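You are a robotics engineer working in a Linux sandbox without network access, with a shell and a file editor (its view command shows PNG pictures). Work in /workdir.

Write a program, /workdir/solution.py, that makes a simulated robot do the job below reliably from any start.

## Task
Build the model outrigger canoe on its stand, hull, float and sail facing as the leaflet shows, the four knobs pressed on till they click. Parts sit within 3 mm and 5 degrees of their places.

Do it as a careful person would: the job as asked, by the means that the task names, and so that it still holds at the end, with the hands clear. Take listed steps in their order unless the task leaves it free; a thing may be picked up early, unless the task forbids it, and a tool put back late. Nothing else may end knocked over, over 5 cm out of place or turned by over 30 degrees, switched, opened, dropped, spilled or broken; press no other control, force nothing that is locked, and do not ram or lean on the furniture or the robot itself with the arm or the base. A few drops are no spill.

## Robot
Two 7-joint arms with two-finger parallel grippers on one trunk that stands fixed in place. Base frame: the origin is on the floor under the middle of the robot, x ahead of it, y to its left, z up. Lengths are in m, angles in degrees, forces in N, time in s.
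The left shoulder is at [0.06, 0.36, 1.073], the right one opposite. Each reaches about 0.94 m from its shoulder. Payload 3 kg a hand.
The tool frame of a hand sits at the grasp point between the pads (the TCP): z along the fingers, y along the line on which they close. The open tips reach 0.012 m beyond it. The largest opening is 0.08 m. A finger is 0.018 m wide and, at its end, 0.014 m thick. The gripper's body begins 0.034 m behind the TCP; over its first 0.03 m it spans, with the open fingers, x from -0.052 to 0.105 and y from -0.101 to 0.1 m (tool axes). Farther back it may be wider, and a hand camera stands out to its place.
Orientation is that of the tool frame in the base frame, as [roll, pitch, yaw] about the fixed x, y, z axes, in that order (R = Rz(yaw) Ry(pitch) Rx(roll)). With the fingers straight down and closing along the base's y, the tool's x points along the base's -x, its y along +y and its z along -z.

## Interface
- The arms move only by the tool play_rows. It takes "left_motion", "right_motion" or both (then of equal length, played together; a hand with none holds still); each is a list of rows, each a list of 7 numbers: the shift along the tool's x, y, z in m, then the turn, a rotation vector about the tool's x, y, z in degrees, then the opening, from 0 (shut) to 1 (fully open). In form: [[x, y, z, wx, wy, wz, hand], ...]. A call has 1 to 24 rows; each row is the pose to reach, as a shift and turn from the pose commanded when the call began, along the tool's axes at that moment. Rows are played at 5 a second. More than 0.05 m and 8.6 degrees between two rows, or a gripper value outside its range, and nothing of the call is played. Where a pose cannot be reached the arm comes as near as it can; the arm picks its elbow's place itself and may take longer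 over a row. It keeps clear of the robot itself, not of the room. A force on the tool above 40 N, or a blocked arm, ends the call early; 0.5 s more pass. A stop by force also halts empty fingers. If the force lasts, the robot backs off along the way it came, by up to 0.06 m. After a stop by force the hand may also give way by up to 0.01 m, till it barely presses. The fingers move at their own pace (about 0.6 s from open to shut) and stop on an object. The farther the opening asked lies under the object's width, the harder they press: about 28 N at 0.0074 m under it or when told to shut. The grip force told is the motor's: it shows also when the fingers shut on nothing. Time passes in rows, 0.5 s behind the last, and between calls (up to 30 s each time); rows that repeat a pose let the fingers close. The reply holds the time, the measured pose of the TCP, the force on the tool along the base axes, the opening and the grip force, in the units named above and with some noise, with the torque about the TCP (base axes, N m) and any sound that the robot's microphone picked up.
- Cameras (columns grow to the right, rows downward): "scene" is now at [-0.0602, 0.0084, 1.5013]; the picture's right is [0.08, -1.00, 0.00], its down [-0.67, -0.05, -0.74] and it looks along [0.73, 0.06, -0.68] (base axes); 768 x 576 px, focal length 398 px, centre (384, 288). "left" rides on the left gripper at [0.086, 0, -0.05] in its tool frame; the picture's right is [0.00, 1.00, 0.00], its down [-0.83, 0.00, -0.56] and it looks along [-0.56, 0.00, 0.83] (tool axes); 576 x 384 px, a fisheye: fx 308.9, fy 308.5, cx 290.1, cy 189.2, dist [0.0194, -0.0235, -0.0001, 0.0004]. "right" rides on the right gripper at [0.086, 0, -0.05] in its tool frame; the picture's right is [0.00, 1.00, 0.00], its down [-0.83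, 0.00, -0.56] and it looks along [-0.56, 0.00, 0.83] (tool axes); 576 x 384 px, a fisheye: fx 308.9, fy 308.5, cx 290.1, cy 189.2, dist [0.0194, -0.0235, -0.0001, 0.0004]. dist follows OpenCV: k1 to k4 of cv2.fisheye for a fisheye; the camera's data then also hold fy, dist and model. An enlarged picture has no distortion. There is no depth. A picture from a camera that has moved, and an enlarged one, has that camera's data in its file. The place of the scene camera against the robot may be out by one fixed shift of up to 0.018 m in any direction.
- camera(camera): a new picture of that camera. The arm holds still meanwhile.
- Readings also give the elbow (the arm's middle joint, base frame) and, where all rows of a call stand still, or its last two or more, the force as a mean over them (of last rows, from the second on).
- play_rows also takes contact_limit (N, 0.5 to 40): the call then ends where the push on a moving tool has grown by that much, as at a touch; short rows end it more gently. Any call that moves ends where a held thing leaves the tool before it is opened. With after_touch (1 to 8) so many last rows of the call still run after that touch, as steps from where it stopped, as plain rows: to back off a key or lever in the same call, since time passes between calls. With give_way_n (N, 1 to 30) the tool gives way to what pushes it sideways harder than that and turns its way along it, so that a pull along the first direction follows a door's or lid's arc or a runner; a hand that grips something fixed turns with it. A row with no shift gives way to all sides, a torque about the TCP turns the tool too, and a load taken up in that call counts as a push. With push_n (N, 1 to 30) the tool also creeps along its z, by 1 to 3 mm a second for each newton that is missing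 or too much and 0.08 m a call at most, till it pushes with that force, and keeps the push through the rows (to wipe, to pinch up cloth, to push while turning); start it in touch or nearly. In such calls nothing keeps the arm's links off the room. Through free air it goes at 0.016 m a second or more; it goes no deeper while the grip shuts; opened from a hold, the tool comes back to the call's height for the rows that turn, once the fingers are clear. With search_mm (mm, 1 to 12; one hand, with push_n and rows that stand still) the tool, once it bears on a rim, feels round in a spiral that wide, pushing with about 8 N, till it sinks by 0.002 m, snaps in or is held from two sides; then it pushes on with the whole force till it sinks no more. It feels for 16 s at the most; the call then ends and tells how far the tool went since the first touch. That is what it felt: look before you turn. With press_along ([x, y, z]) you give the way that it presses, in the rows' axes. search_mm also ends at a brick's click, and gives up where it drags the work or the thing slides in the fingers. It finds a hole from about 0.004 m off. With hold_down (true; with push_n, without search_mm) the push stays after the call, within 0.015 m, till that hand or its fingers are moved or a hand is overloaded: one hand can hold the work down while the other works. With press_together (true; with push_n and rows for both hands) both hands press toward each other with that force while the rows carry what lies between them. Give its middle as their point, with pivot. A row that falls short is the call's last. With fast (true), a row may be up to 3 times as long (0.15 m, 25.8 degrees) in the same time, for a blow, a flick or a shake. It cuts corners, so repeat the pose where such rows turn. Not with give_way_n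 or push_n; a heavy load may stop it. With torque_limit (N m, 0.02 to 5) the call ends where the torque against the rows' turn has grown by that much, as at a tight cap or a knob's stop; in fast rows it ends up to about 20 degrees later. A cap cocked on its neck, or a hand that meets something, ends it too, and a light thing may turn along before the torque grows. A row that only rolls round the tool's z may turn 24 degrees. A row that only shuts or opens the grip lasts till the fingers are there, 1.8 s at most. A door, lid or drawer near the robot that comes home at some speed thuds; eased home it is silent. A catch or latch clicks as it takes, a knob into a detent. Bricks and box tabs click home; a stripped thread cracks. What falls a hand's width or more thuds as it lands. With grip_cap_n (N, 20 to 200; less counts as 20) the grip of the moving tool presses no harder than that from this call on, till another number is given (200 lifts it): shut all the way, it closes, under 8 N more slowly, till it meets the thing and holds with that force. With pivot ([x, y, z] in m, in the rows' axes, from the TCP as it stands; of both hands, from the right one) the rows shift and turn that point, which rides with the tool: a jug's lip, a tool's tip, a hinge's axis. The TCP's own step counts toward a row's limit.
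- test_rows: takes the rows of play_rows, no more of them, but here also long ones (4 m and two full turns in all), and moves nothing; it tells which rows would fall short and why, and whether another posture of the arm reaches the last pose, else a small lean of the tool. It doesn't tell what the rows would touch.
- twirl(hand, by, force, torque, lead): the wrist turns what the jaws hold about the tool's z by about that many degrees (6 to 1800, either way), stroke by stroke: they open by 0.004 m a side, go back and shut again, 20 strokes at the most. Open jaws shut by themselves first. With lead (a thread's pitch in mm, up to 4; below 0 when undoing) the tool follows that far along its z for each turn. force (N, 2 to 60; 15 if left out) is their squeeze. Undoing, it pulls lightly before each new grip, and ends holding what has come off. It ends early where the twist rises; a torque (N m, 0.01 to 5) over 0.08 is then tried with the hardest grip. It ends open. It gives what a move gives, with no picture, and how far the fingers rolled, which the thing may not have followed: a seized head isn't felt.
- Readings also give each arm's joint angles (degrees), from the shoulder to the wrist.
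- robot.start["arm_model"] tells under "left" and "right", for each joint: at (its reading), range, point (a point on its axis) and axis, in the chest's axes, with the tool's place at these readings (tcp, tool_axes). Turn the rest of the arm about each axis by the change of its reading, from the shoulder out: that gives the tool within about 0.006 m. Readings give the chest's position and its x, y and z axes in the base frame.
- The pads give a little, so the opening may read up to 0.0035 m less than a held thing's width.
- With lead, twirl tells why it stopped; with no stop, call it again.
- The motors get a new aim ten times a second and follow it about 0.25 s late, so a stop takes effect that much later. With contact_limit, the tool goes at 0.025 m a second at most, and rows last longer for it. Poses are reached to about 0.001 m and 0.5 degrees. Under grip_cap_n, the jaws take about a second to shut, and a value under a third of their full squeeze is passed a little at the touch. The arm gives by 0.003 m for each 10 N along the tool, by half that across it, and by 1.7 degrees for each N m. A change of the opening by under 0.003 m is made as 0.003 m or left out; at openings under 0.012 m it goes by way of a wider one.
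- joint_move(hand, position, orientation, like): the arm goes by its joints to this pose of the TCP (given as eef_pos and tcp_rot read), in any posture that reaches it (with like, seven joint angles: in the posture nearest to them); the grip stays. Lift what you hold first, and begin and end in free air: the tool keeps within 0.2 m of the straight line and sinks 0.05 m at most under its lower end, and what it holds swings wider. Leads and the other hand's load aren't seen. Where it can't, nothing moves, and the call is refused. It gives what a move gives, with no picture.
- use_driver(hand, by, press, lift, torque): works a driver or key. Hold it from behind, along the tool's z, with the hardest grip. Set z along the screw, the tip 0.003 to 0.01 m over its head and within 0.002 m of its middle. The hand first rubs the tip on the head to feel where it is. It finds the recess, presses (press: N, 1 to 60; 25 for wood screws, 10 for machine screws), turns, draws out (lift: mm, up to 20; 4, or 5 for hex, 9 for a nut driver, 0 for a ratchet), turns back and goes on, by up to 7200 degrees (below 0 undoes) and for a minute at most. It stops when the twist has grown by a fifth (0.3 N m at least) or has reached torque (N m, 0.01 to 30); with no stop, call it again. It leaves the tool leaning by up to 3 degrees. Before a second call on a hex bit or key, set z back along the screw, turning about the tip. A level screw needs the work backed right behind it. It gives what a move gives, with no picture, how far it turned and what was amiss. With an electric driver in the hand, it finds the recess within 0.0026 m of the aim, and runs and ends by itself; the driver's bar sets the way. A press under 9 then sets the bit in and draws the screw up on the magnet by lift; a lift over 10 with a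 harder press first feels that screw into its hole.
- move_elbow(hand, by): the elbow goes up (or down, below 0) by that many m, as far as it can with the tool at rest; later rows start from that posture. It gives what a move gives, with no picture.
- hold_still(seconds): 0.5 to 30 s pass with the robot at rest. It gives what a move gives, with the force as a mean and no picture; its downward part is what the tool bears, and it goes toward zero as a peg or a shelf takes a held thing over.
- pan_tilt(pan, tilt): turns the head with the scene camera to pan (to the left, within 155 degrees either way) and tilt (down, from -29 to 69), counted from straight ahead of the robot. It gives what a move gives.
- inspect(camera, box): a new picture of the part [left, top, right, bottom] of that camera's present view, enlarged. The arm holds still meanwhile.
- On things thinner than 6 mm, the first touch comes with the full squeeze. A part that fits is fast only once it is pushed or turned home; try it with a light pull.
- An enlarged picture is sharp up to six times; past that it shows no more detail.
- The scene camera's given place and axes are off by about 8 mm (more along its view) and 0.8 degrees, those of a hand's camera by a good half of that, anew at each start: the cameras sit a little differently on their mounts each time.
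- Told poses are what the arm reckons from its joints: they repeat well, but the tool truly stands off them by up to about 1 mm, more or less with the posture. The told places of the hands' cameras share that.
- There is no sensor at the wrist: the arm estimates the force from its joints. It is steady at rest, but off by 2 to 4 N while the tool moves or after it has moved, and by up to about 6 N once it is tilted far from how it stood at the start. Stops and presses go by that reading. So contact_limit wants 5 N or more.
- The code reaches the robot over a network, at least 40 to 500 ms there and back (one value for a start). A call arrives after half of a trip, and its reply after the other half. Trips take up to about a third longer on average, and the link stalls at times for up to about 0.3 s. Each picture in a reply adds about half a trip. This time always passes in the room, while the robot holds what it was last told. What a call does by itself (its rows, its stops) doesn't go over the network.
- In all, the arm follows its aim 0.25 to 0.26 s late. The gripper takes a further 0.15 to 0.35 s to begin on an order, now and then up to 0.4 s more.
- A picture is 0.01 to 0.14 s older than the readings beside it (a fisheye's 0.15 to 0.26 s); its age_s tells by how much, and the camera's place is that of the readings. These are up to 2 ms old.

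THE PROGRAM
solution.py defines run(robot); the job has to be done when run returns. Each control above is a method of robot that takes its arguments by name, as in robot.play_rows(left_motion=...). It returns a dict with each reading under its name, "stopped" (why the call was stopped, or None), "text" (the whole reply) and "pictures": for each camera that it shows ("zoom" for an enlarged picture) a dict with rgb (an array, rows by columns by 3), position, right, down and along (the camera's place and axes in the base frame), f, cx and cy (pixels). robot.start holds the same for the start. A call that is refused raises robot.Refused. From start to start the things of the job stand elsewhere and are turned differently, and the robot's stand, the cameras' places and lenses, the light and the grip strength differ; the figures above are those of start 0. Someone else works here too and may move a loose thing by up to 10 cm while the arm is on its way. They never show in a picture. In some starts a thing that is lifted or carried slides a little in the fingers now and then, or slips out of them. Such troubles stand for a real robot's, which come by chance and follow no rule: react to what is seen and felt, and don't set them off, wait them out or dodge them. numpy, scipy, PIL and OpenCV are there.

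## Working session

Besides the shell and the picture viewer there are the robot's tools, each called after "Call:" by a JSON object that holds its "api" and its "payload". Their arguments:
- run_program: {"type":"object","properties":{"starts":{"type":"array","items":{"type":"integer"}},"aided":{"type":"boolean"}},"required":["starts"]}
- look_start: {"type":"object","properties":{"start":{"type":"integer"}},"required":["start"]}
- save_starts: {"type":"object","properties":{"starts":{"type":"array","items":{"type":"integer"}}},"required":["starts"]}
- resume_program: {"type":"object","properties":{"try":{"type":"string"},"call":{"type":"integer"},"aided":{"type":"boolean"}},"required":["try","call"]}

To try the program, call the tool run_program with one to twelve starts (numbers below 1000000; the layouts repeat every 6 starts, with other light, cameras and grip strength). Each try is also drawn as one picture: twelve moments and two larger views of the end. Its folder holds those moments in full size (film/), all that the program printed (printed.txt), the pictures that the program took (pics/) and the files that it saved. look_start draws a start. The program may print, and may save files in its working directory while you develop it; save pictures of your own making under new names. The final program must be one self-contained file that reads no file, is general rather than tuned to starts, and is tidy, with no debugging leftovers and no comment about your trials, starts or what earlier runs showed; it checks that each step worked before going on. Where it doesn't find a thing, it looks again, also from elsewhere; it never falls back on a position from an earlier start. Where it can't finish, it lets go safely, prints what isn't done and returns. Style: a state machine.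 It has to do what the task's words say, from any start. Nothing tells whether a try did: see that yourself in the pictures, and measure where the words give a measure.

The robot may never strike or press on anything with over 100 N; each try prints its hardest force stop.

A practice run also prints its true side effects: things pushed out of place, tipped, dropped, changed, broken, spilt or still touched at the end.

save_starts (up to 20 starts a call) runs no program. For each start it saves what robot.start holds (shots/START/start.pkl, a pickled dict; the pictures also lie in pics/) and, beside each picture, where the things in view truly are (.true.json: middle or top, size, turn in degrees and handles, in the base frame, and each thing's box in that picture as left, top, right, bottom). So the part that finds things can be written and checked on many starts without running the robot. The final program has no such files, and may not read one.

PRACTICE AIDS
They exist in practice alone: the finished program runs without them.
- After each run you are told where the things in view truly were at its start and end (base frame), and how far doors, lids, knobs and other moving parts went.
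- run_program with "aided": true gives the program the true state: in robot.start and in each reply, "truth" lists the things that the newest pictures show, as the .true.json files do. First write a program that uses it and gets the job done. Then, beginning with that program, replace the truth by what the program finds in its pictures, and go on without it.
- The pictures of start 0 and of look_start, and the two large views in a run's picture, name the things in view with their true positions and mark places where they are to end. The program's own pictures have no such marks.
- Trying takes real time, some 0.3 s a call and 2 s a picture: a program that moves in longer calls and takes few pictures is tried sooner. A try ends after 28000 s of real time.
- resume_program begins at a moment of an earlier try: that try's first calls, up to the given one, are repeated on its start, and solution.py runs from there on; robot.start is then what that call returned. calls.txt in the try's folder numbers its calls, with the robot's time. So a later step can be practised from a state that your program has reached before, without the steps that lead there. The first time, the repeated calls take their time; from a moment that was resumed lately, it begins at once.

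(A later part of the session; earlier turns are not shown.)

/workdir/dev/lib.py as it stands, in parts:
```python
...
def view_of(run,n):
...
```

```bash
cd /workdir; cat /tmp/a.txt; grep -v "^   fit" runs/036_start34/log.txt | tail -62 | cut -c1-220
```

```text
1003 OK 145 [] slide_stand: <float lean 83 [759. 223.]> p_aside:float [l -6/0] (let go lean 0 fall 2) <float lean 0 [651. 531.]>
1004 OK 112 [] p_aside:float [l 8/0] p_aside:knob [r 16/0] slide_stand:
1005 OK 130 [] slide_stand: <knob lean 90 [ 666. -156.]> p_aside:knob [r -10/0] (let go lean 63 fall 6) <knob lean 90 [ 675. -228.]> p_aside:knob [r -2/-9] (let go lean 40 fall 0) <knob lean 0 [ 674. -239.]>
1010 OK 104 [] p_aside:float [l 8/0] p_aside:knob [r 16/0] slide_stand:
1011 OK 120 [] slide_stand: <knob lean 90 [ 597. -138.]> p_aside:knob [r -11/6] (let go lean 32 fall 1) <knob lean 0 [ 656. -219.]>
1003 OK 119 [] slide_stand: <boom lean 90 [ 803. -171.]> p_aside:boom [r -1/0] (let go lean 42 fall 0) <boom lean 0 [ 647. -322.]>
    knob [ 671. -167.  747.] 87 0 None 
    knob [ 678. -200.  747.] 4 0 None 
    knob [ 734. -108.  747.] 103 0 None 
    table 0.74 0.5268424299912873 -0.5383695964532318 0.6957105911615757
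== choose  (call 22, 18s cpu)
== pick hull (call 22, 22s cpu)
c23 45.8 play_rows r 6  [ 576.2  -61.8 1026.1] yaw 35 F [-1.   0.3  0.3] w 60.2 g 0 j3 16 j7 -4 ey -0.31 
c24 47.0 joint_move r   [ 576.4  -62.4 1025.9] yaw 35 F [-0.6 -0.3 -0.5] w 60.2 g 0 j3 0 j7 -6 ey -0.30 
c25 49.0 play_rows r 6  [621.1  37.8 922. ] yaw 71 F [-0.9  1.  -0.9] w 60.2 g 0 j3 6 j7 -35 ey -0.23 
c26 50.7 play_rows r 4  [637.   69.9 823.7] yaw 83 F [-0.3  0.4 -0.1] w 60.2 g 0 j3 7 j7 -43 ey -0.20 
c27 view 7 right f=244
c28 52.4 play_rows r 1  [635.3  70.3 803. ] yaw 82 F [-0.2 -0.2 -0.4] w 60.2 g 0 j3 7 j7 -42 ey -0.20 
c29 view 8 right f=250
c30 54.1 play_rows r 2  [635.3  70.  790.5] yaw 83 F [0.6 0.3 0.2] w 60.2 g 0 j3 7 j7 -42 ey -0.20 
c31 55.3 play_rows r 3  [635.3  70.  778.3] yaw 82 F [ 0.1 -0.5 -0.4] w 60.2 g 0 j3 7 j7 -42 ey -0.20 
c32 57.2 play_rows r 2  [635.2  70.  778.3] yaw 82 F [-0.1 -0.4 -0.3] w 48.0 g 29 j3 7 j7 -42 ey -0.20 
c33 58.4 play_rows r 3  [635.1  70.7 798. ] yaw 82 F [-0.6  0.4 -3. ] w 48.0 g 29 j3 7 j7 -42 ey -0.20 
c34 view 9 right f=233
== hold_aside hull (call 34, 26s cpu)
c35 63.7 play_rows r 12  [623.3 -81.1 858.9] yaw 86 F [-0.2  0.5 -1.7] w 48.0 g 29 j3 8 j7 -56 ey -0.28 
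c36 66.8 play_rows r 12  [ 607.6 -272.2  826.9] yaw 90 F [ 0.6  0.1 -2.6] w 48.0 g 29 j3 4 j7 -78 ey -0.34 
c37 67.6 play_rows r 1  [ 606.7 -272.1  814.2] yaw 89 F [ 0.6  1.2 -2. ] w 48.0 g 29 j3 4 j7 -78 ey -0.34 
== slide_stand hull (call 37, 27s cpu)
c38 71.1 play_rows l 6  [570.  370.3 983.6] yaw -37 F [-0.5  0.8 -2. ] w 44.7 g 0 j3 9 j7 -38 ey 0.36 
c39 73.0 play_rows l 6  [689.9 189.1 913.2] yaw -74 F [ 0.2  2.  -2.6] w 44.7 g 0 j3 17 j7 -52 ey 0.33 
c40 75.0 joint_move l   [689.5 189.2 913.4] yaw -73 F [ 0.2  2.7 -3.3] w 44.7 g 0 j3 1 j7 -58 ey 0.30 
c41 76.6 play_rows l 5  [750.5  98.5 815.1] yaw -92 F [-1.   2.6 -1.8] w 44.7 g 0 j3 5 j7 -68 ey 0.27 
c42 view 10 left f=263
c43 78.2 play_rows l 1  [750.7  98.3 793.7] yaw -91 F [-0.7  2.4 -1.2] w 44.7 g 0 j3 5 j7 -67 ey 0.26 
c44 view 11 left f=258
c45 79.8 play_rows l 2  [751.5  97.  780.4] yaw -91 F [ 0.4  0.2 -1.2] w 44.7 g 0 j3 5 j7 -67 ey 0.26 
c46 80.8 play_rows l 2  [751.2  96.4 769.7] yaw -91 F [-0.4  1.8 -0.9] w 44.7 g 0 j3 5 j7 -67 ey 0.26 
c47 82.2 play_rows l 2  [750.8  96.6 769.3] yaw -91 F [-1.4  1.7 -2.1] w 32.8 g 29 j3 5 j7 -67 ey 0.26 
c48 84.0 play_rows l 18  [707.1  96.9 769.1] yaw -91 F [-2.2 -0.5 -3. ] w 32.8 g 28 j3 5 j7 -65 ey 0.26 stops so far: 1, the hardest at 40 N | stopped in row 6 (left hand): the force on the tool passed its limit at 40 N 
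SAY Trouble: the left arm was stopped: stopped in row 6 (left hand): the force on the tool passed its limit at 40 N (the readings are from after the stop); the commanded pose is now the measured one
== recover hull (call 48, 29s cpu)
c49 85.1 play_rows l 2  [707.4  96.9 769.4] yaw -91 F [-0.6  1.5 -2.3] w 40.8 g 0 j3 5 j7 -65 ey 0.26 stops so far: 1, the hardest at 40 N
c50 86.7 play_rows l 5  [707.1  97.3 809.1] yaw -91 F [ 0.3  2.1 -2.3] w 40.8 g 0 j3 6 j7 -65 ey 0.27 stops so far: 1, the hardest at 40 N
c51 88.3 play_rows r 5  [ 605.8 -271.7  853.5] yaw 89 F [ 0.4  0.5 -3.4] w 48.0 g 29 j3 5 j7 -78 ey -0.34 stops so far: 1, the hardest at 40 N
== put_down hull (call 51, 29s cpu)
c52 92.2 play_rows l 6  [651.7 194.3 934.8] yaw -71 F [ 0.6  1.1 -2.2] w 40.8 g 0 j3 3 j7 -54 ey 0.32 stops so far: 1, the hardest at 40 N
c53 94.8 play_rows l 6  [541.9 387.  998.6] yaw -32 F [-0.8  1.6 -1.7] w 40.8 g 0 j3 -6 j7 -35 ey 0.37 stops so far: 1, the hardest at 40 N
c54 96.5 play_rows l 5  [ 450.   550.5 1050.6] yaw 0 F [-0.9  1.4 -1.9] w 40.8 g 0 j3 -15 j7 -21 ey 0.38 stops so far: 1, the hardest at 40 N
c55 98.5 joint_move l   [ 450.7  550.1 1050.9] yaw -0 F [ 0.   1.5 -3.3] w 40.8 g 0 j3 -1 j7 -26 ey 0.35 stops so far: 1, the hardest at 40 N
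SAY Trouble: there is no free way for the right hand
== recover hull (call 55, 32s cpu)
c56 101.4 play_rows r 5  [ 606.5 -271.6  893. ] yaw 89 F [ 0.6 -1.  -2.5] w 48.0 g 29 j3 5 j7 -78 ey -0.34 stops so far: 1, the hardest at 40 N
== put_down hull (call 56, 32s cpu)
SAY Trouble: there is no free way for the right hand
== recover hull (call 56, 34s cpu)
c57 104.7 play_rows r 5  [ 606.3 -272.   933.3] yaw 89 F [-0.5  0.3 -3.8] w 48.0 g 29 j3 6 j7 -79 ey -0.34 stops so far: 1, the hardest at 40 N
== put_down hull (call 57, 34s cpu)
SAY Trouble: there is no free way for the right hand
== recover hull (call 57, 36s cpu)
c58 108.1 play_rows r 5  [ 606.5 -272.3  973.8] yaw 89 F [ 0.6  0.8 -3.6] w 48.0 g 29 j3 6 j7 -80 ey -0.34 stops so far: 1, the hardest at 40 N
== put_down hull (call 58, 36s cpu)
SAY Trouble: there is no free way for the right hand
== give_up hull (call 58, 37s cpu)
c59 111.2 play_rows l 2  [ 450.7  550.1 1050.7] yaw -0 F [-0.5  1.1 -2.4] w 48.8 g 0 j3 -1 j7 -26 ey 0.35 stops so far: 1, the hardest at 40 N
c60 112.5 play_rows l 3  [ 449.3  549.9 1071.1] yaw -0 F [-1.1  2.  -2.8] w 48.8 g 0 j3 -1 j7 -26 ey 0.35 stops so far: 1, the hardest at 40 N
c61 113.7 play_rows l 1  [ 450.1  550.5 1050.4] yaw 0 F [-0.5  1.3 -1. ] w 48.8 g 0 j3 -2 j7 -25 ey 0.35 stops so far: 1, the hardest at 40 N
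SAY Not done: hull, float, bow cover, stern cover, bow seat, stern seat, bow boom, stern boom, bow knob of the hull, stern knob of the hull, bow knob of the float, stern knob of the float, sail
```

View /workdir/runs/036_start34/film.png

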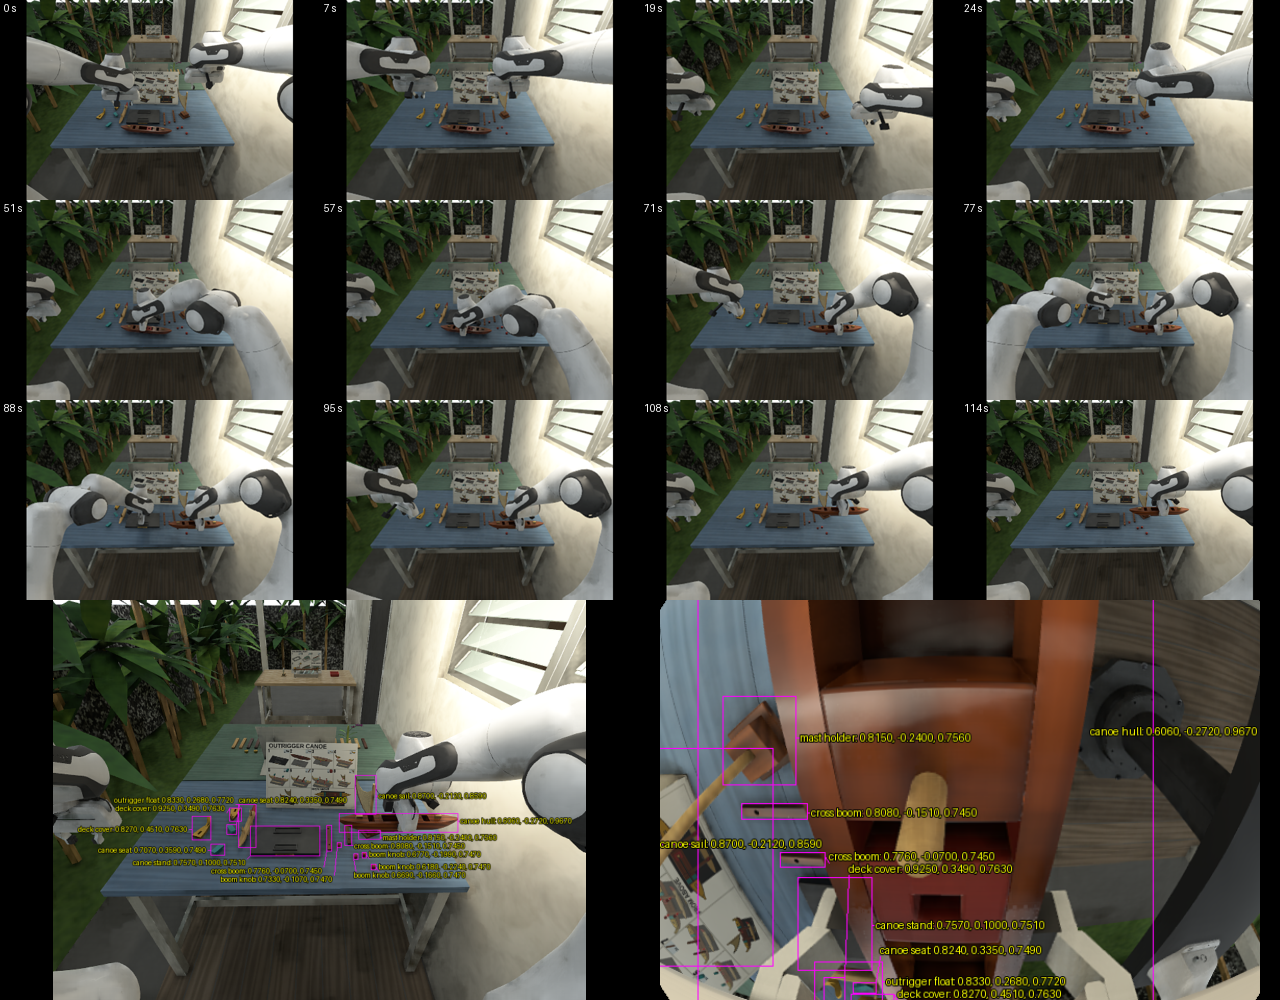

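```bash
cd /workdir; for r in 036_start35 036_start33 036_start32 036_start30 035_start24 035_start28; do echo $r; grep -v "^   fit" runs/$r/log.txt | grep -A14 -m1 -E "== (slide|draw)_stand" | grep -E "play_rows" | tail -6 | cut -c1-200; done; grep -n "stand=\[" dev/src_v2/60_room.py; grep -A16 "def draw_stand" dev/src_v2/80_job.py
```

```text
036_start35
c44 82.1 play_rows l 2  [756.3  95.2 781.9] yaw -95 F [-0.6  1.5 -0.4] w 45.2 g 0 j3 4 j7 -72 ey 0.26 
c45 83.4 play_rows l 3  [757.3  96.  769.4] yaw -95 F [ 0.1  1.3 -0.2] w 45.2 g 0 j3 4 j7 -73 ey 0.26 
c46 85.5 play_rows l 2  [756.9  96.1 769.3] yaw -95 F [-1.1  1.8  1.4] w 32.8 g 29 j3 4 j7 -73 ey 0.26 
c47 90.0 play_rows l 19  [574.4  90.7 769.4] yaw -90 F [ 0.9  0.5 -1.8] w 32.8 g 29 j3 3 j7 -60 ey 0.25 
c48 91.5 play_rows l 2  [574.4  90.7 769.4] yaw -90 F [-4.4  3.5 11.2] w 40.6 g 0 j3 3 j7 -60 ey 0.25 
c49 92.4 play_rows l 10  [574.4  90.8 769.4] yaw -90 F [ 0.9  2.7 -2.2] w 40.6 g 0 j3 3 j7 -60 ey 0.25 stops so far: 1, the hardest at 40 N | stopped in row 2 (left hand): the force on the tool passed
036_start33
c83 150.7 play_rows l 2  [758.4 104.5 781.6] yaw -98 F [-1.2 -1.2  0.7] w 45.1 g 0 j3 14 j7 -70 ey 0.28 
c84 151.8 play_rows l 3  [758.5 104.4 769.1] yaw -98 F [-1.8 -0.3  1.1] w 45.1 g 0 j3 13 j7 -71 ey 0.28 
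c85 153.7 play_rows l 2  [758.3 104.6 769. ] yaw -98 F [-2.2 -0.3  1.7] w 32.7 g 35 j3 13 j7 -71 ey 0.28 
c86 158.1 play_rows l 19  [574.   99.2 769.3] yaw -90 F [ 0.2 -1.6  2.6] w 32.7 g 34 j3 13 j7 -52 ey 0.29 
c87 159.5 play_rows l 2  [574.   99.1 769.3] yaw -90 F [ 0.7 -1.7  0. ] w 40.7 g 0 j3 13 j7 -52 ey 0.29 
c88 162.1 play_rows l 10  [574.3  99.  869.5] yaw -90 F [ 0.2 -0.9 -0.8] w 40.7 g 0 j3 18 j7 -56 ey 0.30 
036_start32
c91 157.7 play_rows l 2  [761.8  73.7 781.6] yaw -86 F [-0.2  0.4  3.2] w 45.5 g 0 j3 10 j7 -59 ey 0.26 
c92 158.9 play_rows l 3  [761.8  73.6 769.3] yaw -87 F [ 0.1 -1.   1.9] w 45.1 g 0 j3 10 j7 -59 ey 0.26 
c93 160.2 play_rows l 2  [761.7  73.6 769.2] yaw -87 F [-2.4 -0.5  1. ] w 32.9 g 27 j3 10 j7 -59 ey 0.26 
c94 164.6 play_rows l 19  [575.9  74.7 769.6] yaw -90 F [1.8 3.  3.9] w 32.9 g 27 j3 11 j7 -51 ey 0.27 
c95 166.0 play_rows l 2  [576.   74.6 769.6] yaw -90 F [3.5 1.5 2.3] w 40.7 g 0 j3 11 j7 -51 ey 0.27 
c96 168.6 play_rows l 10  [576.4  75.2 868.6] yaw -90 F [1.5 2.5 0.6] w 40.7 g 0 j3 15 j7 -54 ey 0.29 
036_start30
c45 85.2 play_rows l 2  [752.5  95.4 781.3] yaw -93 F [-1.3 -2.   1.2] w 45.0 g 0 j3 5 j7 -69 ey 0.26 
c46 86.5 play_rows l 3  [753.6  95.3 768.6] yaw -92 F [ 0.1 -1.3  1.8] w 45.0 g 0 j3 5 j7 -69 ey 0.26 
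c47 88.5 play_rows l 2  [753.6  95.2 768.5] yaw -92 F [-2.4 -0.9  4.9] w 32.8 g 33 j3 5 j7 -69 ey 0.26 
c48 92.8 play_rows l 18  [575.9  91.  768.8] yaw -89 F [ 1.7 -1.1  0.2] w 32.8 g 33 j3 4 j7 -58 ey 0.26 
c49 94.4 play_rows l 2  [575.8  91.  768.8] yaw -90 F [ 0.  -0.3  3. ] w 40.8 g 0 j3 4 j7 -58 ey 0.26 
c50 97.1 play_rows l 10  [576.   91.2 869.4] yaw -90 F [-0.4 -1.5  1.2] w 40.8 g 0 j3 6 j7 -59 ey 0.28 
035_start24
c42 76.5 play_rows l 6  [750.4  92.6 814.8] yaw -93 F [-1.   1.6  1.4] w 45.4 g 0 j3 5 j7 -69 ey 0.26 
c44 78.1 play_rows l 1  [753.4  94.5 794.6] yaw -93 F [-2.1  1.8  0.2] w 45.4 g 0 j3 5 j7 -69 ey 0.26 
c46 79.8 play_rows l 2  [753.5  92.8 780.9] yaw -93 F [-1.9  2.3  0.4] w 45.4 g 0 j3 5 j7 -69 ey 0.26 
c47 80.9 play_rows l 2  [754.4  92.6 769.8] yaw -93 F [-0.9  1.2  1.2] w 45.4 g 0 j3 5 j7 -69 ey 0.26 
c48 82.4 play_rows l 2  [754.   91.8 769.4] yaw -92 F [-2.1  1.5  2.2] w 32.8 g 29 j3 5 j7 -68 ey 0.26 
c49 87.1 play_rows l 19  [574.9  66.7 769.5] yaw -90 F [2.5 0.7 1.2] w 32.8 g 29 j3 4 j7 -57 ey 0.25 
035_start28
c92 151.6 play_rows l 5  [744.1 103.6 815. ] yaw -92 F [-2.2  0.1 -0.1] w 45.0 g 0 j3 4 j7 -68 ey 0.26 
c94 153.0 play_rows l 1  [750.6 101.2 794. ] yaw -92 F [-1.  -0.2  0. ] w 45.0 g 0 j3 4 j7 -69 ey 0.26 
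c96 154.5 play_rows l 2  [749.7 101.9 780.7] yaw -91 F [-2.1  0.1  0.6] w 45.0 g 0 j3 4 j7 -69 ey 0.26 
c97 155.4 play_rows l 2  [748.6 102.1 769.4] yaw -92 F [-2.4  0.5  1.3] w 45.0 g 0 j3 4 j7 -68 ey 0.26 
c98 156.8 play_rows l 2  [748.6 102.2 769.4] yaw -91 F [-3.3  0.4  0.9] w 32.9 g 32 j3 4 j7 -68 ey 0.26 
c99 161.7 play_rows l 18  [572.   77.9 769.4] yaw -90 F [-0.2  0.9 -0.3] w 32.7 g 31 j3 4 j7 -58 ey 0.25 
43:    stand=[((0, FLOAT_Y, 29.3), yaw, 33, 0) for yaw in (0, 180)],
    def draw_stand(self):
        """The far cradle is out of reach: while one hand holds the hull aside, the other slides the stand near."""
        room, hand, stand, plan = self.room, self.other(self.hand), self.room.the('stand'), self.plan
        points, in_tool = cloud_of(room.others(self.thing)), self.hand.load.in_tool
        asides = [flat(room.front + x, self.work_place[1, 3] - 0.36, room.height + z, -90) @ inverse(in_tool)
                  for z in (0.035, 0.07) for x in (0.08, 0.04, 0)]
        self.travel(self.hand, max(asides, key=lambda pose: room.approach(
            self.hand, pose, self.hand.width, points, 0.03) is not None))
        self.grasp(stand, lambda keep: room.plan([hand], stand, [self.work_place], keep=keep))
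        self.plan = plan
        target = self.work_place @ inverse(hand.load.in_tool)
        hand.move(raised(target, hand.pose[2, 3] - target[2, 3]), stride=0.01)
        self.release(hand, 0.1)
        self.find(hand.look(stand.corners), stand, on_table('stand'))
        self.rest(hand)
        return self.bring
```

```bash
cd /workdir; grep -v "^   fit" runs/036_start35/log.txt | sed -n '/== slide_stand/,/== put_down/p' | cut -c1-240; grep -B14 -A3 "SAY Trouble" runs/036_start33/log.txt | cut -c1-220
```

```text
== slide_stand hull (call 36, 24s cpu)
c37 72.3 play_rows l 6  [570.5 368.6 982.9] yaw -38 F [-0.1  0.3 -1.9] w 45.2 g 0 j3 8 j7 -39 ey 0.36 
c38 74.2 play_rows l 6  [691.8 185.9 913.4] yaw -76 F [-1.1  0.8 -1.3] w 45.2 g 0 j3 16 j7 -54 ey 0.33 
c39 76.4 joint_move l   [691.  186.4 913.4] yaw -76 F [ 1.1 -0.3 -1.3] w 45.2 g 0 j3 -1 j7 -60 ey 0.30 
c40 78.1 play_rows l 5  [752.2  94.6 814.8] yaw -96 F [ 0.  -0.3 -0.7] w 45.2 g 0 j3 4 j7 -73 ey 0.26 
c41 view 10 left f=264
c42 80.1 play_rows l 1  [756.3  97.  793.7] yaw -95 F [ 0.   0.4 -1.7] w 45.2 g 0 j3 4 j7 -73 ey 0.26 
c43 view 11 left f=258
c44 82.1 play_rows l 2  [756.3  95.2 781.9] yaw -95 F [-0.6  1.5 -0.4] w 45.2 g 0 j3 4 j7 -72 ey 0.26 
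c45 83.4 play_rows l 3  [757.3  96.  769.4] yaw -95 F [ 0.1  1.3 -0.2] w 45.2 g 0 j3 4 j7 -73 ey 0.26 
c46 85.5 play_rows l 2  [756.9  96.1 769.3] yaw -95 F [-1.1  1.8  1.4] w 32.8 g 29 j3 4 j7 -73 ey 0.26 
c47 90.0 play_rows l 19  [574.4  90.7 769.4] yaw -90 F [ 0.9  0.5 -1.8] w 32.8 g 29 j3 3 j7 -60 ey 0.25 
c48 91.5 play_rows l 2  [574.4  90.7 769.4] yaw -90 F [-4.4  3.5 11.2] w 40.6 g 0 j3 3 j7 -60 ey 0.25 
c49 92.4 play_rows l 10  [574.4  90.8 769.4] yaw -90 F [ 0.9  2.7 -2.2] w 40.6 g 0 j3 3 j7 -60 ey 0.25 stops so far: 1, the hardest at 40 N | stopped in row 2 (left hand): the force on the tool passed its limit at 40 N (the readings are fro
SAY Trouble: the left arm was stopped: stopped in row 2 (left hand): the force on the tool passed its limit at 40 N (the readings are from after the stop); the commanded pose is now the measured one
== recover hull (call 49, 27s cpu)
c50 94.1 play_rows l 5  [574.5  90.6 809.3] yaw -90 F [-0.1 -0.7 -2.8] w 40.6 g 0 j3 3 j7 -60 ey 0.26 stops so far: 1, the hardest at 40 N
c51 95.9 play_rows r 5  [ 604.6 -278.7  852.2] yaw 90 F [-2.3  1.  -1.9] w 48.0 g 29 j3 4 j7 -80 ey -0.34 stops so far: 1, the hardest at 40 N
== put_down hull (call 51, 27s cpu)
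    knob [725. -77. 747.] 101 0 None 
    knob [ 581. -170.  747.] 50 0 None 
    knob [ 745. -293.  747.] 51 0 None 
    table 0.74 0.5246505415795609 -0.5374746175424734 0.6938574885317894
== choose  (call 23, 17s cpu)
== pick hull (call 23, 22s cpu)
c24 47.5 play_rows r 6  [ 581.6  -64.8 1034.4] yaw 35 F [-0.1  0.1 -2.1] w 60.1 g 0 j3 2 j7 -7 ey -0.30 
c25 49.2 play_rows r 6  [634.4  30.  936.5] yaw 71 F [ 1.4 -0.1  1.7] w 60.1 g 0 j3 7 j7 -36 ey -0.24 
c26 51.5 play_rows r 5  [658.9  77.7 821.5] yaw 89 F [ 0.9 -0.5  1.4] w 60.1 g 0 j3 8 j7 -48 ey -0.20 
c27 view 7 right f=252
   fit hull q 0.78 p 0.75 c 0.47 n 531 d [ 1.99 -0.55  0.13  0.05  0.    0.05] at [662.   76.7 740.1] -91.2 [-0.  -0.1]
c28 53.2 play_rows r 1  [662.5  76.8 804.7] yaw 89 F [-1.2  1.   0.3] w 60.1 g 0 j3 8 j7 -49 ey -0.20 
c29 view 8 right f=251
   fit hull q 0.50 p 0.54 c 0.48 n 577 d [ 0.4   1.42  0.28  0.08 -0.01  0.27] at [662.4  78.1 740.4] -90.9 [-0.  -0.1]
SAY Trouble: the hull is not where it was
== recover hull (call 29, 25s cpu)
c30 55.5 play_rows r 5  [662.4  76.8 843.5] yaw 89 F [-1.8  0.  -0.2] w 60.1 g 0 j3 9 j7 -49 ey -0.20 
== review hull (call 30, 25s cpu)
--
c488 730.1 play_rows r 6  [670.5  72.8 994.1] yaw 117 F [-1.6  0.2 30.6] w 11.8 g 34 j3 0 j7 -88 ey -0.22 
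c489 731.9 play_rows r 6  [671.   73.5 994.4] yaw 117 F [-1.2 -1.9 27.3] w 11.8 g 34 j3 0 j7 -88 ey -0.21 
c490 733.7 play_rows r 6  [670.5  73.8 994.4] yaw 117 F [-0.7 -1.9 24.1] w 11.8 g 34 j3 0 j7 -88 ey -0.21 
c491 735.5 play_rows r 6  [670.6  73.6 994.4] yaw 117 F [-1.4 -1.8 22.9] w 11.8 g 34 j3 1 j7 -88 ey -0.22 
   MISS sail align enter probe 0 [-0.1  -0.13 26.04]
== enter sail (call 491, 166s cpu)
c492 736.6 play_rows r 3  [670.8  74.  994.4] yaw 117 F [-2.7 -1.9 29.3] w 11.8 g 34 j3 1 j7 -88 ey -0.21 
c493 view 120 right f=428
   fit sail q 0.73 p 0.75 c 0.90 n 242 d [-0.35  3.63  0.75  1.14  0.13 -0.13] at [669.9  78.4 804.8] -89.9 [ 0.5 -2.1]
   fit sail q 0.73 p 0.75 c 0.89 n 252 d [ 0.09  2.48  3.63  0.97  0.06 -0.19] at [670.4  77.2 807.7] -90.0 [ 0.5 -1.9]
c494 view 121 right f=1091
   fit hull q 0.87 p 0.84 c 0.33 n 315 d [ 0.12  0.25  0.   -0.    0.    0.1 ] at [670.4  99.1 757. ] -90.4 [0. 0.]
   fit foot q 0.65 p 0.57 c 0.75 n 101 d [-0.09  0.13  0.09  0.02  0.02  0.03] at [669.9  78.5 804.9] -89.9 [ 0.6 -2.1]
c495 739.3 play_rows r 4  [670.3  73.7 994.3] yaw 117 F [-1.2  1.2 11.8] w 11.8 g 34 j3 1 j7 -88 ey -0.22 
SAY Trouble: the right arm was stopped: it fell short
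== recover sail (call 495, 168s cpu)
== bring sail (call 495, 168s cpu)
c496 742.2 play_rows r 6  [ 669.    77.4 1006.1] yaw 116 F [0.4 1.  0.5] w 11.8 g 34 j3 0 j7 -85 ey -0.21 
```

```bash
cd /workdir; sed -n '/== pick sail/,/== fitted sail/p' runs/036_start33/log.txt | cut -c1-200 | sed -n '8,100p' | grep -v "view\|== "| head -70
```

```text
c463 697.7 play_rows r 1  [ 840.6 -229.   979.1] yaw 2 F [-0.4  0.4  0.7] w 32.0 g 0 j3 -8 j7 5 ey -0.30 
   fit sail q 0.76 p 0.64 c 0.97 n 285 d [-1.2  -0.27 -0.43 -0.04  0.2  -0.08] at [ 836.5 -226.2  749.7] 151.9 [ 1.2 -0.8]
c465 699.3 play_rows r 2  [ 839.5 -229.4  965.9] yaw 2 F [0.8 0.4 1.1] w 32.0 g 0 j3 -8 j7 5 ey -0.30 
c466 700.5 play_rows r 3  [ 839.5 -228.6  953. ] yaw 2 F [ 1.3  1.2 -0.5] w 32.0 g 0 j3 -7 j7 5 ey -0.30 
c467 701.9 play_rows r 2  [ 839.9 -228.3  954.2] yaw 2 F [ 1.   0.1 -0.1] w 11.6 g 34 j3 -7 j7 5 ey -0.30 
c468 703.6 play_rows r 6  [ 840.5 -229.1  993.4] yaw 2 F [-1.1 -0.4  1.8] w 11.9 g 34 j3 -7 j7 5 ey -0.30 
   fit sail q 0.75 p 0.71 c 1.00 n 227 d [-1.33 -0.66 -0.13 -0.15  0.21  1.26] at [ 835.1 -226.   790. ] 153.1 [ 1.6 -0.9]
   fit sail q 0.75 p 0.71 c 1.00 n 227 d [-1.32 -0.65 -0.06 -0.15  0.11  1.31] at [ 835.1 -226.   790. ] 153.2 [ 1.5 -0.9]
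c470 708.4 play_rows r 12  [ 726.8  -28.2 1043. ] yaw 79 F [1.3 0.3 1.7] w 11.9 g 34 j3 11 j7 -54 ey -0.27 
c471 710.7 play_rows r 9  [ 669.3   73.7 1025.6] yaw 118 F [-1.5 -0.5 -0.8] w 11.9 g 34 j3 19 j7 -82 ey -0.24 
c472 712.0 joint_move r   [ 669.5   73.8 1025.4] yaw 118 F [-0.1  0.3  0. ] w 11.9 g 34 j3 -1 j7 -88 ey -0.21 
   fit sail q 0.71 p 0.69 c 0.92 n 231 d [-0.16 -0.71  1.78  0.11  0.16 -0.51] at [669.2  73.8 823.7] -90.9 [ 0.2 -0.3]
   fit sail q 0.73 p 0.72 c 1.00 n 236 d [ 1.16 -4.03 12.12 -0.56 -0.07  0.53] at [670.6  70.5 834. ] -89.9 [-0.1  0.4]
   fit hull q 0.87 p 0.87 c 0.21 n 327 d [ 0.02  0.02  0.   -0.    0.   -0.02] at [669.7  98.8 757. ] -90.6 [0. 0.]
   fit foot q 0.60 p 0.49 c 0.90 n 107 d [-0.11  0.32 -0.03  0.09  0.04  0.2 ] at [670.4  70.8 834. ] -89.7 [-0.   0.3]
c475 715.1 play_rows r 5  [ 669.    77.2 1008.9] yaw 117 F [ 1.  -1.1 13.5] w 11.9 g 34 j3 -1 j7 -87 ey -0.21 
   fit sail q 0.73 p 0.74 c 1.00 n 239 d [-1.37 -1.78  0.5  -0.61  0.37  0.2 ] at [669.7  72.3 818. ] -90.4 [-0.   0.9]
   fit sail q 0.73 p 0.71 c 1.00 n 244 d [-0.97 -2.81  2.9  -1.01  0.22  0.1 ] at [670.1  71.3 820.4] -90.5 [-0.2  1.3]
   fit hull q 0.89 p 0.86 c 0.22 n 305 d [-0.05 -0.69 -0.    0.    0.    0.04] at [669.7  98.1 757. ] -90.5 [ 0. -0.]
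   fit foot q 0.58 p 0.45 c 0.80 n 105 d [-0.29 -0.   -0.05  0.    0.1   0.44] at [669.4  72.3 817.9] -90.0 [0.1 0.9]
c478 717.5 play_rows r 2  [ 669.4   75.9 1008.7] yaw 117 F [-0.7 -0.5 25.8] w 11.9 g 35 j3 -1 j7 -87 ey -0.21 
   fit sail q 0.73 p 0.73 c 0.96 n 254 d [-2.05 -2.97  0.4  -0.88  0.58 -0.13] at [669.6  72.3 818.1] -90.7 [0.1 0.5]
   fit sail q 0.73 p 0.74 c 0.97 n 253 d [-1.78 -3.64  2.14 -1.08  0.51 -0.18] at [669.9  71.7 819.8] -90.7 [0.  0.7]
   fit hull q 0.89 p 0.85 c 0.25 n 309 d [ 0.47  0.39 -0.   -0.    0.   -0.  ] at [670.1  98.5 757. ] -90.5 [0. 0.]
   fit foot q 0.59 p 0.46 c 0.82 n 107 d [ 0.23  0.4  -0.03  0.12 -0.05  0.41] at [669.8  72.7 818.1] -90.3 [0.1 0.4]
c481 719.8 play_rows r 2  [669.2  75.9 997.4] yaw 117 F [-1.5 -1.5 22.7] w 11.8 g 34 j3 -0 j7 -88 ey -0.21 
   fit sail q 0.71 p 0.71 c 0.89 n 245 d [-0.3   1.52  0.27  0.62  0.14  0.32] at [668.6  76.5 807. ] -90.0 [ 0.4 -0.9]
   fit sail q 0.72 p 0.70 c 0.99 n 257 d [ 1.26 -2.63 12.64 -0.77 -0.38  1.15] at [670.1  72.3 819.4] -89.1 [-0.1  0.5]
   fit hull q 0.89 p 0.86 c 0.25 n 306 d [ 0.16  0.34 -0.   -0.    0.    0.01] at [670.3  98.8 757. ] -90.5 [0. 0.]
   fit foot q 0.69 p 0.61 c 0.79 n 102 d [ 0.12  0.15  0.03  0.04 -0.03  0.16] at [668.7  76.6 807. ] -89.8 [ 0.4 -0.9]
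c484 723.0 play_rows r 6  [670.5  74.4 997.2] yaw 117 F [-0.8 -1.  24. ] w 11.8 g 34 j3 0 j7 -88 ey -0.21 
c485 724.8 play_rows r 6  [671.1  73.  997. ] yaw 117 F [-1.3 -0.9 27.6] w 11.8 g 34 j3 0 j7 -88 ey -0.22 
c486 726.6 play_rows r 6  [671.   72.6 996.9] yaw 117 F [-1.7 -0.5 30.3] w 11.8 g 34 j3 0 j7 -88 ey -0.22 
c487 728.4 play_rows r 6  [671.   72.6 996.9] yaw 117 F [-2.  -0.6 31.8] w 11.8 g 34 j3 0 j7 -88 ey -0.22 
c488 730.1 play_rows r 6  [670.5  72.8 994.1] yaw 117 F [-1.6  0.2 30.6] w 11.8 g 34 j3 0 j7 -88 ey -0.22 
c489 731.9 play_rows r 6  [671.   73.5 994.4] yaw 117 F [-1.2 -1.9 27.3] w 11.8 g 34 j3 0 j7 -88 ey -0.21 
c490 733.7 play_rows r 6  [670.5  73.8 994.4] yaw 117 F [-0.7 -1.9 24.1] w 11.8 g 34 j3 0 j7 -88 ey -0.21 
c491 735.5 play_rows r 6  [670.6  73.6 994.4] yaw 117 F [-1.4 -1.8 22.9] w 11.8 g 34 j3 1 j7 -88 ey -0.22 
   MISS sail align enter probe 0 [-0.1  -0.13 26.04]
c492 736.6 play_rows r 3  [670.8  74.  994.4] yaw 117 F [-2.7 -1.9 29.3] w 11.8 g 34 j3 1 j7 -88 ey -0.21 
   fit sail q 0.73 p 0.75 c 0.90 n 242 d [-0.35  3.63  0.75  1.14  0.13 -0.13] at [669.9  78.4 804.8] -89.9 [ 0.5 -2.1]
   fit sail q 0.73 p 0.75 c 0.89 n 252 d [ 0.09  2.48  3.63  0.97  0.06 -0.19] at [670.4  77.2 807.7] -90.0 [ 0.5 -1.9]
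   fit hull q 0.87 p 0.84 c 0.33 n 315 d [ 0.12  0.25  0.   -0.    0.    0.1 ] at [670.4  99.1 757. ] -90.4 [0. 0.]
   fit foot q 0.65 p 0.57 c 0.75 n 101 d [-0.09  0.13  0.09  0.02  0.02  0.03] at [669.9  78.5 804.9] -89.9 [ 0.6 -2.1]
c495 739.3 play_rows r 4  [670.3  73.7 994.3] yaw 117 F [-1.2  1.2 11.8] w 11.8 g 34 j3 1 j7 -88 ey -0.22 
SAY Trouble: the right arm was stopped: it fell short
c496 742.2 play_rows r 6  [ 669.    77.4 1006.1] yaw 116 F [0.4 1.  0.5] w 11.8 g 34 j3 0 j7 -85 ey -0.21 
   fit sail q 0.74 p 0.76 c 0.90 n 242 d [ 1.47  0.13  0.61  0.09 -0.41 -0.09] at [669.3  73.8 817.2] -90.4 [0.2 0.3]
   fit sail q 0.75 p 0.76 c 0.90 n 251 d [ 1.88 -0.84  3.26 -0.1  -0.49 -0.15] at [669.7  72.8 819.8] -90.5 [0.1 0.5]
   fit hull q 0.90 p 0.89 c 0.22 n 247 d [ 0.19  0.12 -0.   -0.    0.    0.01] at [670.6  99.2 757. ] -90.4 [0. 0.]
   fit foot q 0.68 p 0.61 c 0.92 n 103 d [ 0.26  0.35  0.04  0.09 -0.07  0.07] at [669.6  74.1 817.2] -90.4 [0.1 0.2]
c499 744.5 play_rows r 2  [669.2  78.  997.3] yaw 116 F [-0.6  0.2  0.7] w 11.8 g 34 j3 -2 j7 -86 ey -0.21 
   fit sail q 0.75 p 0.77 c 0.90 n 245 d [ 0.38 -0.21  0.81 -0.05 -0.12 -0.13] at [670.1  74.5 809.2] -90.5 [0.  0.3]
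   fit sail q 0.75 p 0.75 c 0.93 n 253 d [ 0.94 -1.55  4.14 -0.43 -0.28 -0.22] at [670.7  73.2 812.6] -90.6 [-0.1  0.6]
   fit hull q 0.90 p 0.87 c 0.26 n 302 d [-0.19  0.09 -0.   -0.    0.    0.03] at [670.4  99.3 757. ] -90.4 [0. 0.]
   fit foot q 0.70 p 0.62 c 0.82 n 103 d [ 0.18  0.13  0.06  0.02 -0.05  0.08] at [670.3  74.6 809.3] -90.4 [-0.   0.2]
c502 747.7 play_rows r 6  [669.4  78.4 994.1] yaw 116 F [0.7 2.  0.7] w 11.8 g 34 j3 -2 j7 -86 ey -0.21 
c503 749.5 play_rows r 6  [669.2  78.2 992.7] yaw 116 F [-1.   1.6 -1. ] w 11.8 g 34 j3 -2 j7 -86 ey -0.21 
c504 751.2 play_rows r 6  [669.1  78.7 993.9] yaw 116 F [-0.5 -0.7  2. ] w 11.8 g 34 j3 -2 j7 -86 ey -0.21 
   MISS sail align enter probe 0 [ 0.08  0.01 27.88]
c505 752.7 play_rows r 4  [668.7  78.7 987.3] yaw 116 F [-0.7 -1.3  1.3] w 11.8 g 34 j3 -2 j7 -86 ey -0.21 
   fit sail q 0.73 p 0.71 c 0.89 n 239 d [ 0.34 -1.37  0.46 -0.35 -0.07 -0.08] at [671.1  74.1 799.7] -90.9 [-0.4  0.6]
   fit sail q 0.75 p 0.70 c 0.99 n 249 d [ 1.48 -4.45 12.8  -1.5  -0.5   0.63] at [672.3  71.  812.1] -90.2 [-0.8  1.7]
   fit hull q 0.91 p 0.87 c 0.19 n 219 d [-0.07 -0.09 -0.   -0.    0.    0.02] at [670.3  99.2 757. ] -90.4 [0. 0.]
   fit foot q 0.66 p 0.56 c 0.75 n 82 d [-0.16  0.24  0.05  0.07  0.05  0.07] at [671.   74.3 799.8] -90.9 [-0.4  0.5]
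   MISS sail enter seat probe 0 [-1.11 -0.35 21.79]
c508 756.8 play_rows r 11  [668.8  78.6 970.7] yaw 116 F [-1.5 -2.7  6. ] w 11.8 g 34 j3 -2 j7 -86 ey -0.20 
```

```bash
cd /workdir; grep -n "view 11[2-6] \|view 8 " runs/036_start33/log.txt; cat dev/show.py; python3 dev/show.py 3 036_start33/113:115 8 r8 7
```

```text
51:c29 view 8 right f=251
807:c473 view 112 right f=426
810:c474 view 113 right f=1153
815:c476 view 114 right f=427
818:c477 view 115 right f=1118
822:c479 view 116 right f=427
"""show.py cols run:n run:rn ...  -> pics/m.png (r = raw)"""
import sys,glob,numpy as np,pickle,cv2
from PIL import Image,ImageDraw
cols=int(sys.argv[1]); ims=[]; run=None
for a in sys.argv[2:]:
    if ':' in a: run,a=a.split(':')
    d=glob.glob(f'/workdir/runs/{run.replace("/","_start")}*')[0]
    if a.startswith('r'): im=Image.fromarray(cv2.imdecode(pickle.load(open(f'{d}/v{int(a[1:]):03d}.pkl','rb'))['png'],1))
    else: im=Image.open(f'{d}/v{int(a):03d}.jpg')
    im=im.resize((576,576*im.height//im.width),Image.BICUBIC); ImageDraw.Draw(im).text((4,4),f'{run}:{a}',fill=(255,255,0)); ims.append(im)
W=Image.new('RGB',(576*cols,576*((len(ims)+cols-1)//cols)))
for k,i in enumerate(ims): W.paste(i,(k%cols*576,k//cols*576))
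if W.width>1400: W=W.resize((1400,W.height*1400//W.width),Image.LANCZOS)
W.save('/workdir/pics/m.png')Traceback (most recent call last):
  File "/workdir/dev/show.py", line 7, in <module>
    d=glob.glob(f'/workdir/runs/{run.replace("/","_start")}*')[0]
      ~~~~~~~~~~~~~~~~~~~~~~~~~~~~~~~~~~~~~~~~~~~~~~~~~~~~~~~~^^^
IndexError: list index out of range
```

View /workdir/pics/m.png

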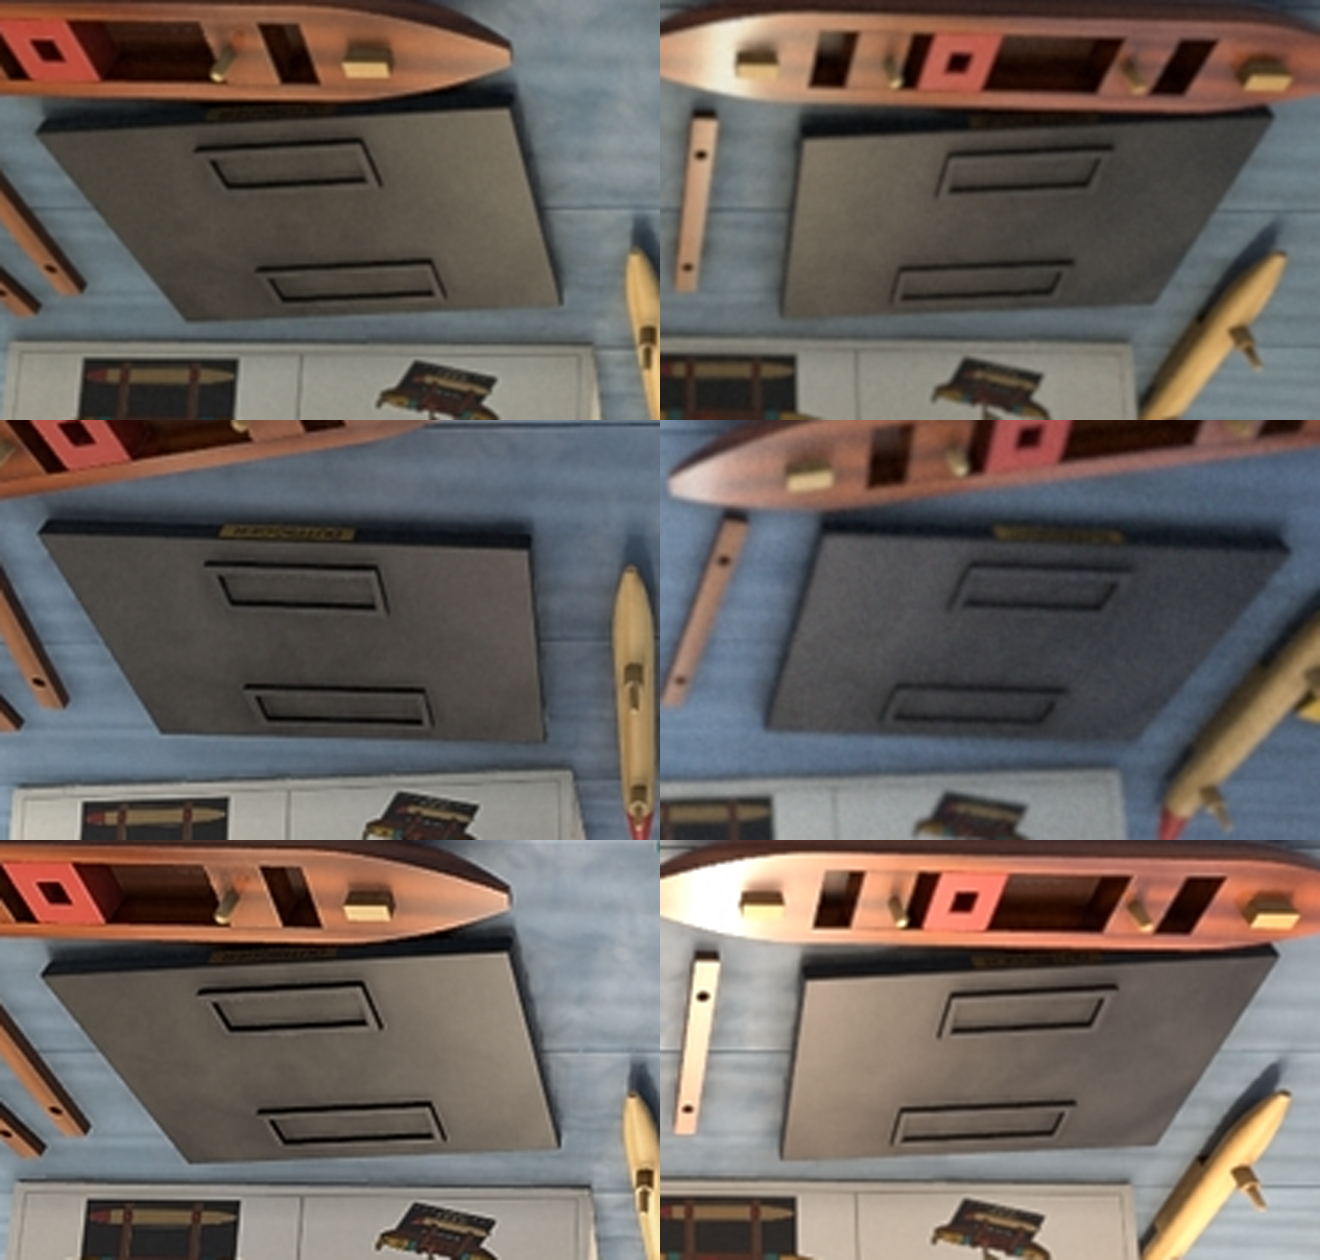

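```bash
cd /workdir; python3 dev/show.py 3 036/33:112 113 r112 8 r8 7
```

```text
(no output)
```

View /workdir/pics/m.png

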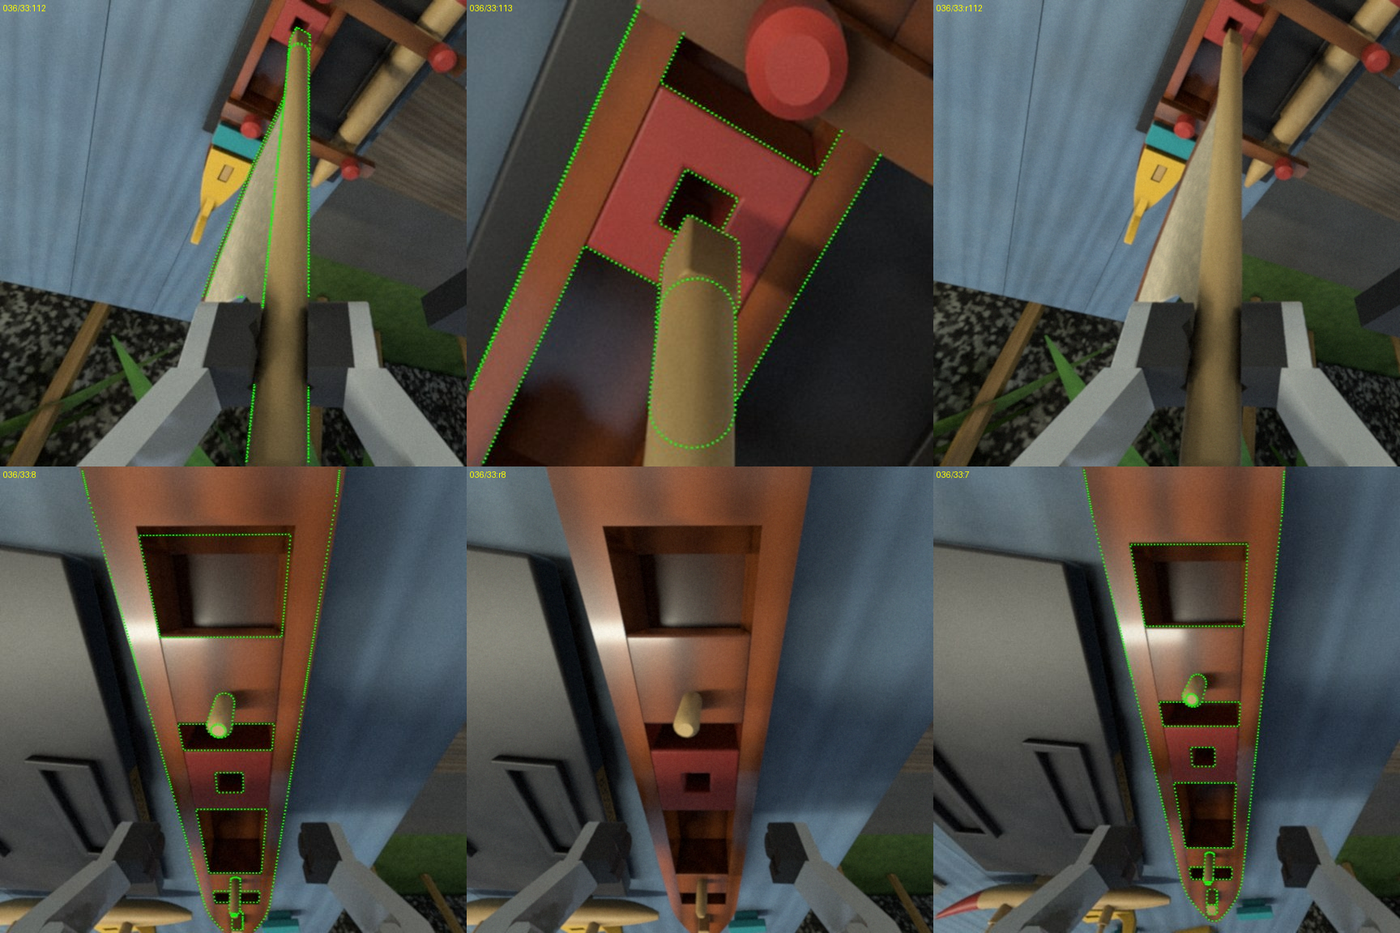

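```bash
cd /workdir; python3 - <<'E'
exec(open('/workdir/dev/lib.py').read())
for n in (7,8):
    v=view_of('036_start33',n); print(v.d['tcp'][:3,3]*1e3, v.d['call'])
E
sed -n 26,31p runs/036_start33/calls.txt | cut -c1-300; ls runs/036_start33 | grep -v "^[vs][0-9]"; ls runs/036_start33/pics | sed -n 1,30p; cat runs/036_start33/pics/029*.json
```

```text
[658.9  77.7 821.5] 27
[662.5  76.8 804.7] 29
26 51.5 s play_rows
27 51.8 s inspect
28 53.2 s play_rows
29 53.3 s inspect
30 55.5 s play_rows
31 58.9 s play_rows
calls.txt
film
film.png
log.txt
pics
printed.txt
solution.py
000_left.json
000_left.png
000_right.json
000_right.png
000_scene.json
000_scene.png
003_zoom.json
003_zoom.png
005_zoom.json
005_zoom.png
009_zoom.json
009_zoom.png
011_zoom.json
011_zoom.png
017_zoom.json
017_zoom.png
027_zoom.json
027_zoom.png
032_zoom.json
032_zoom.png
035_zoom.json
035_zoom.png
046_zoom.json
046_zoom.png
055_zoom.json
055_zoom.png
061_zoom.json
061_zoom.png
066_zoom.json
066_zoom.pngcat: 'runs/036_start33/pics/029*.json': No such file or directory
```

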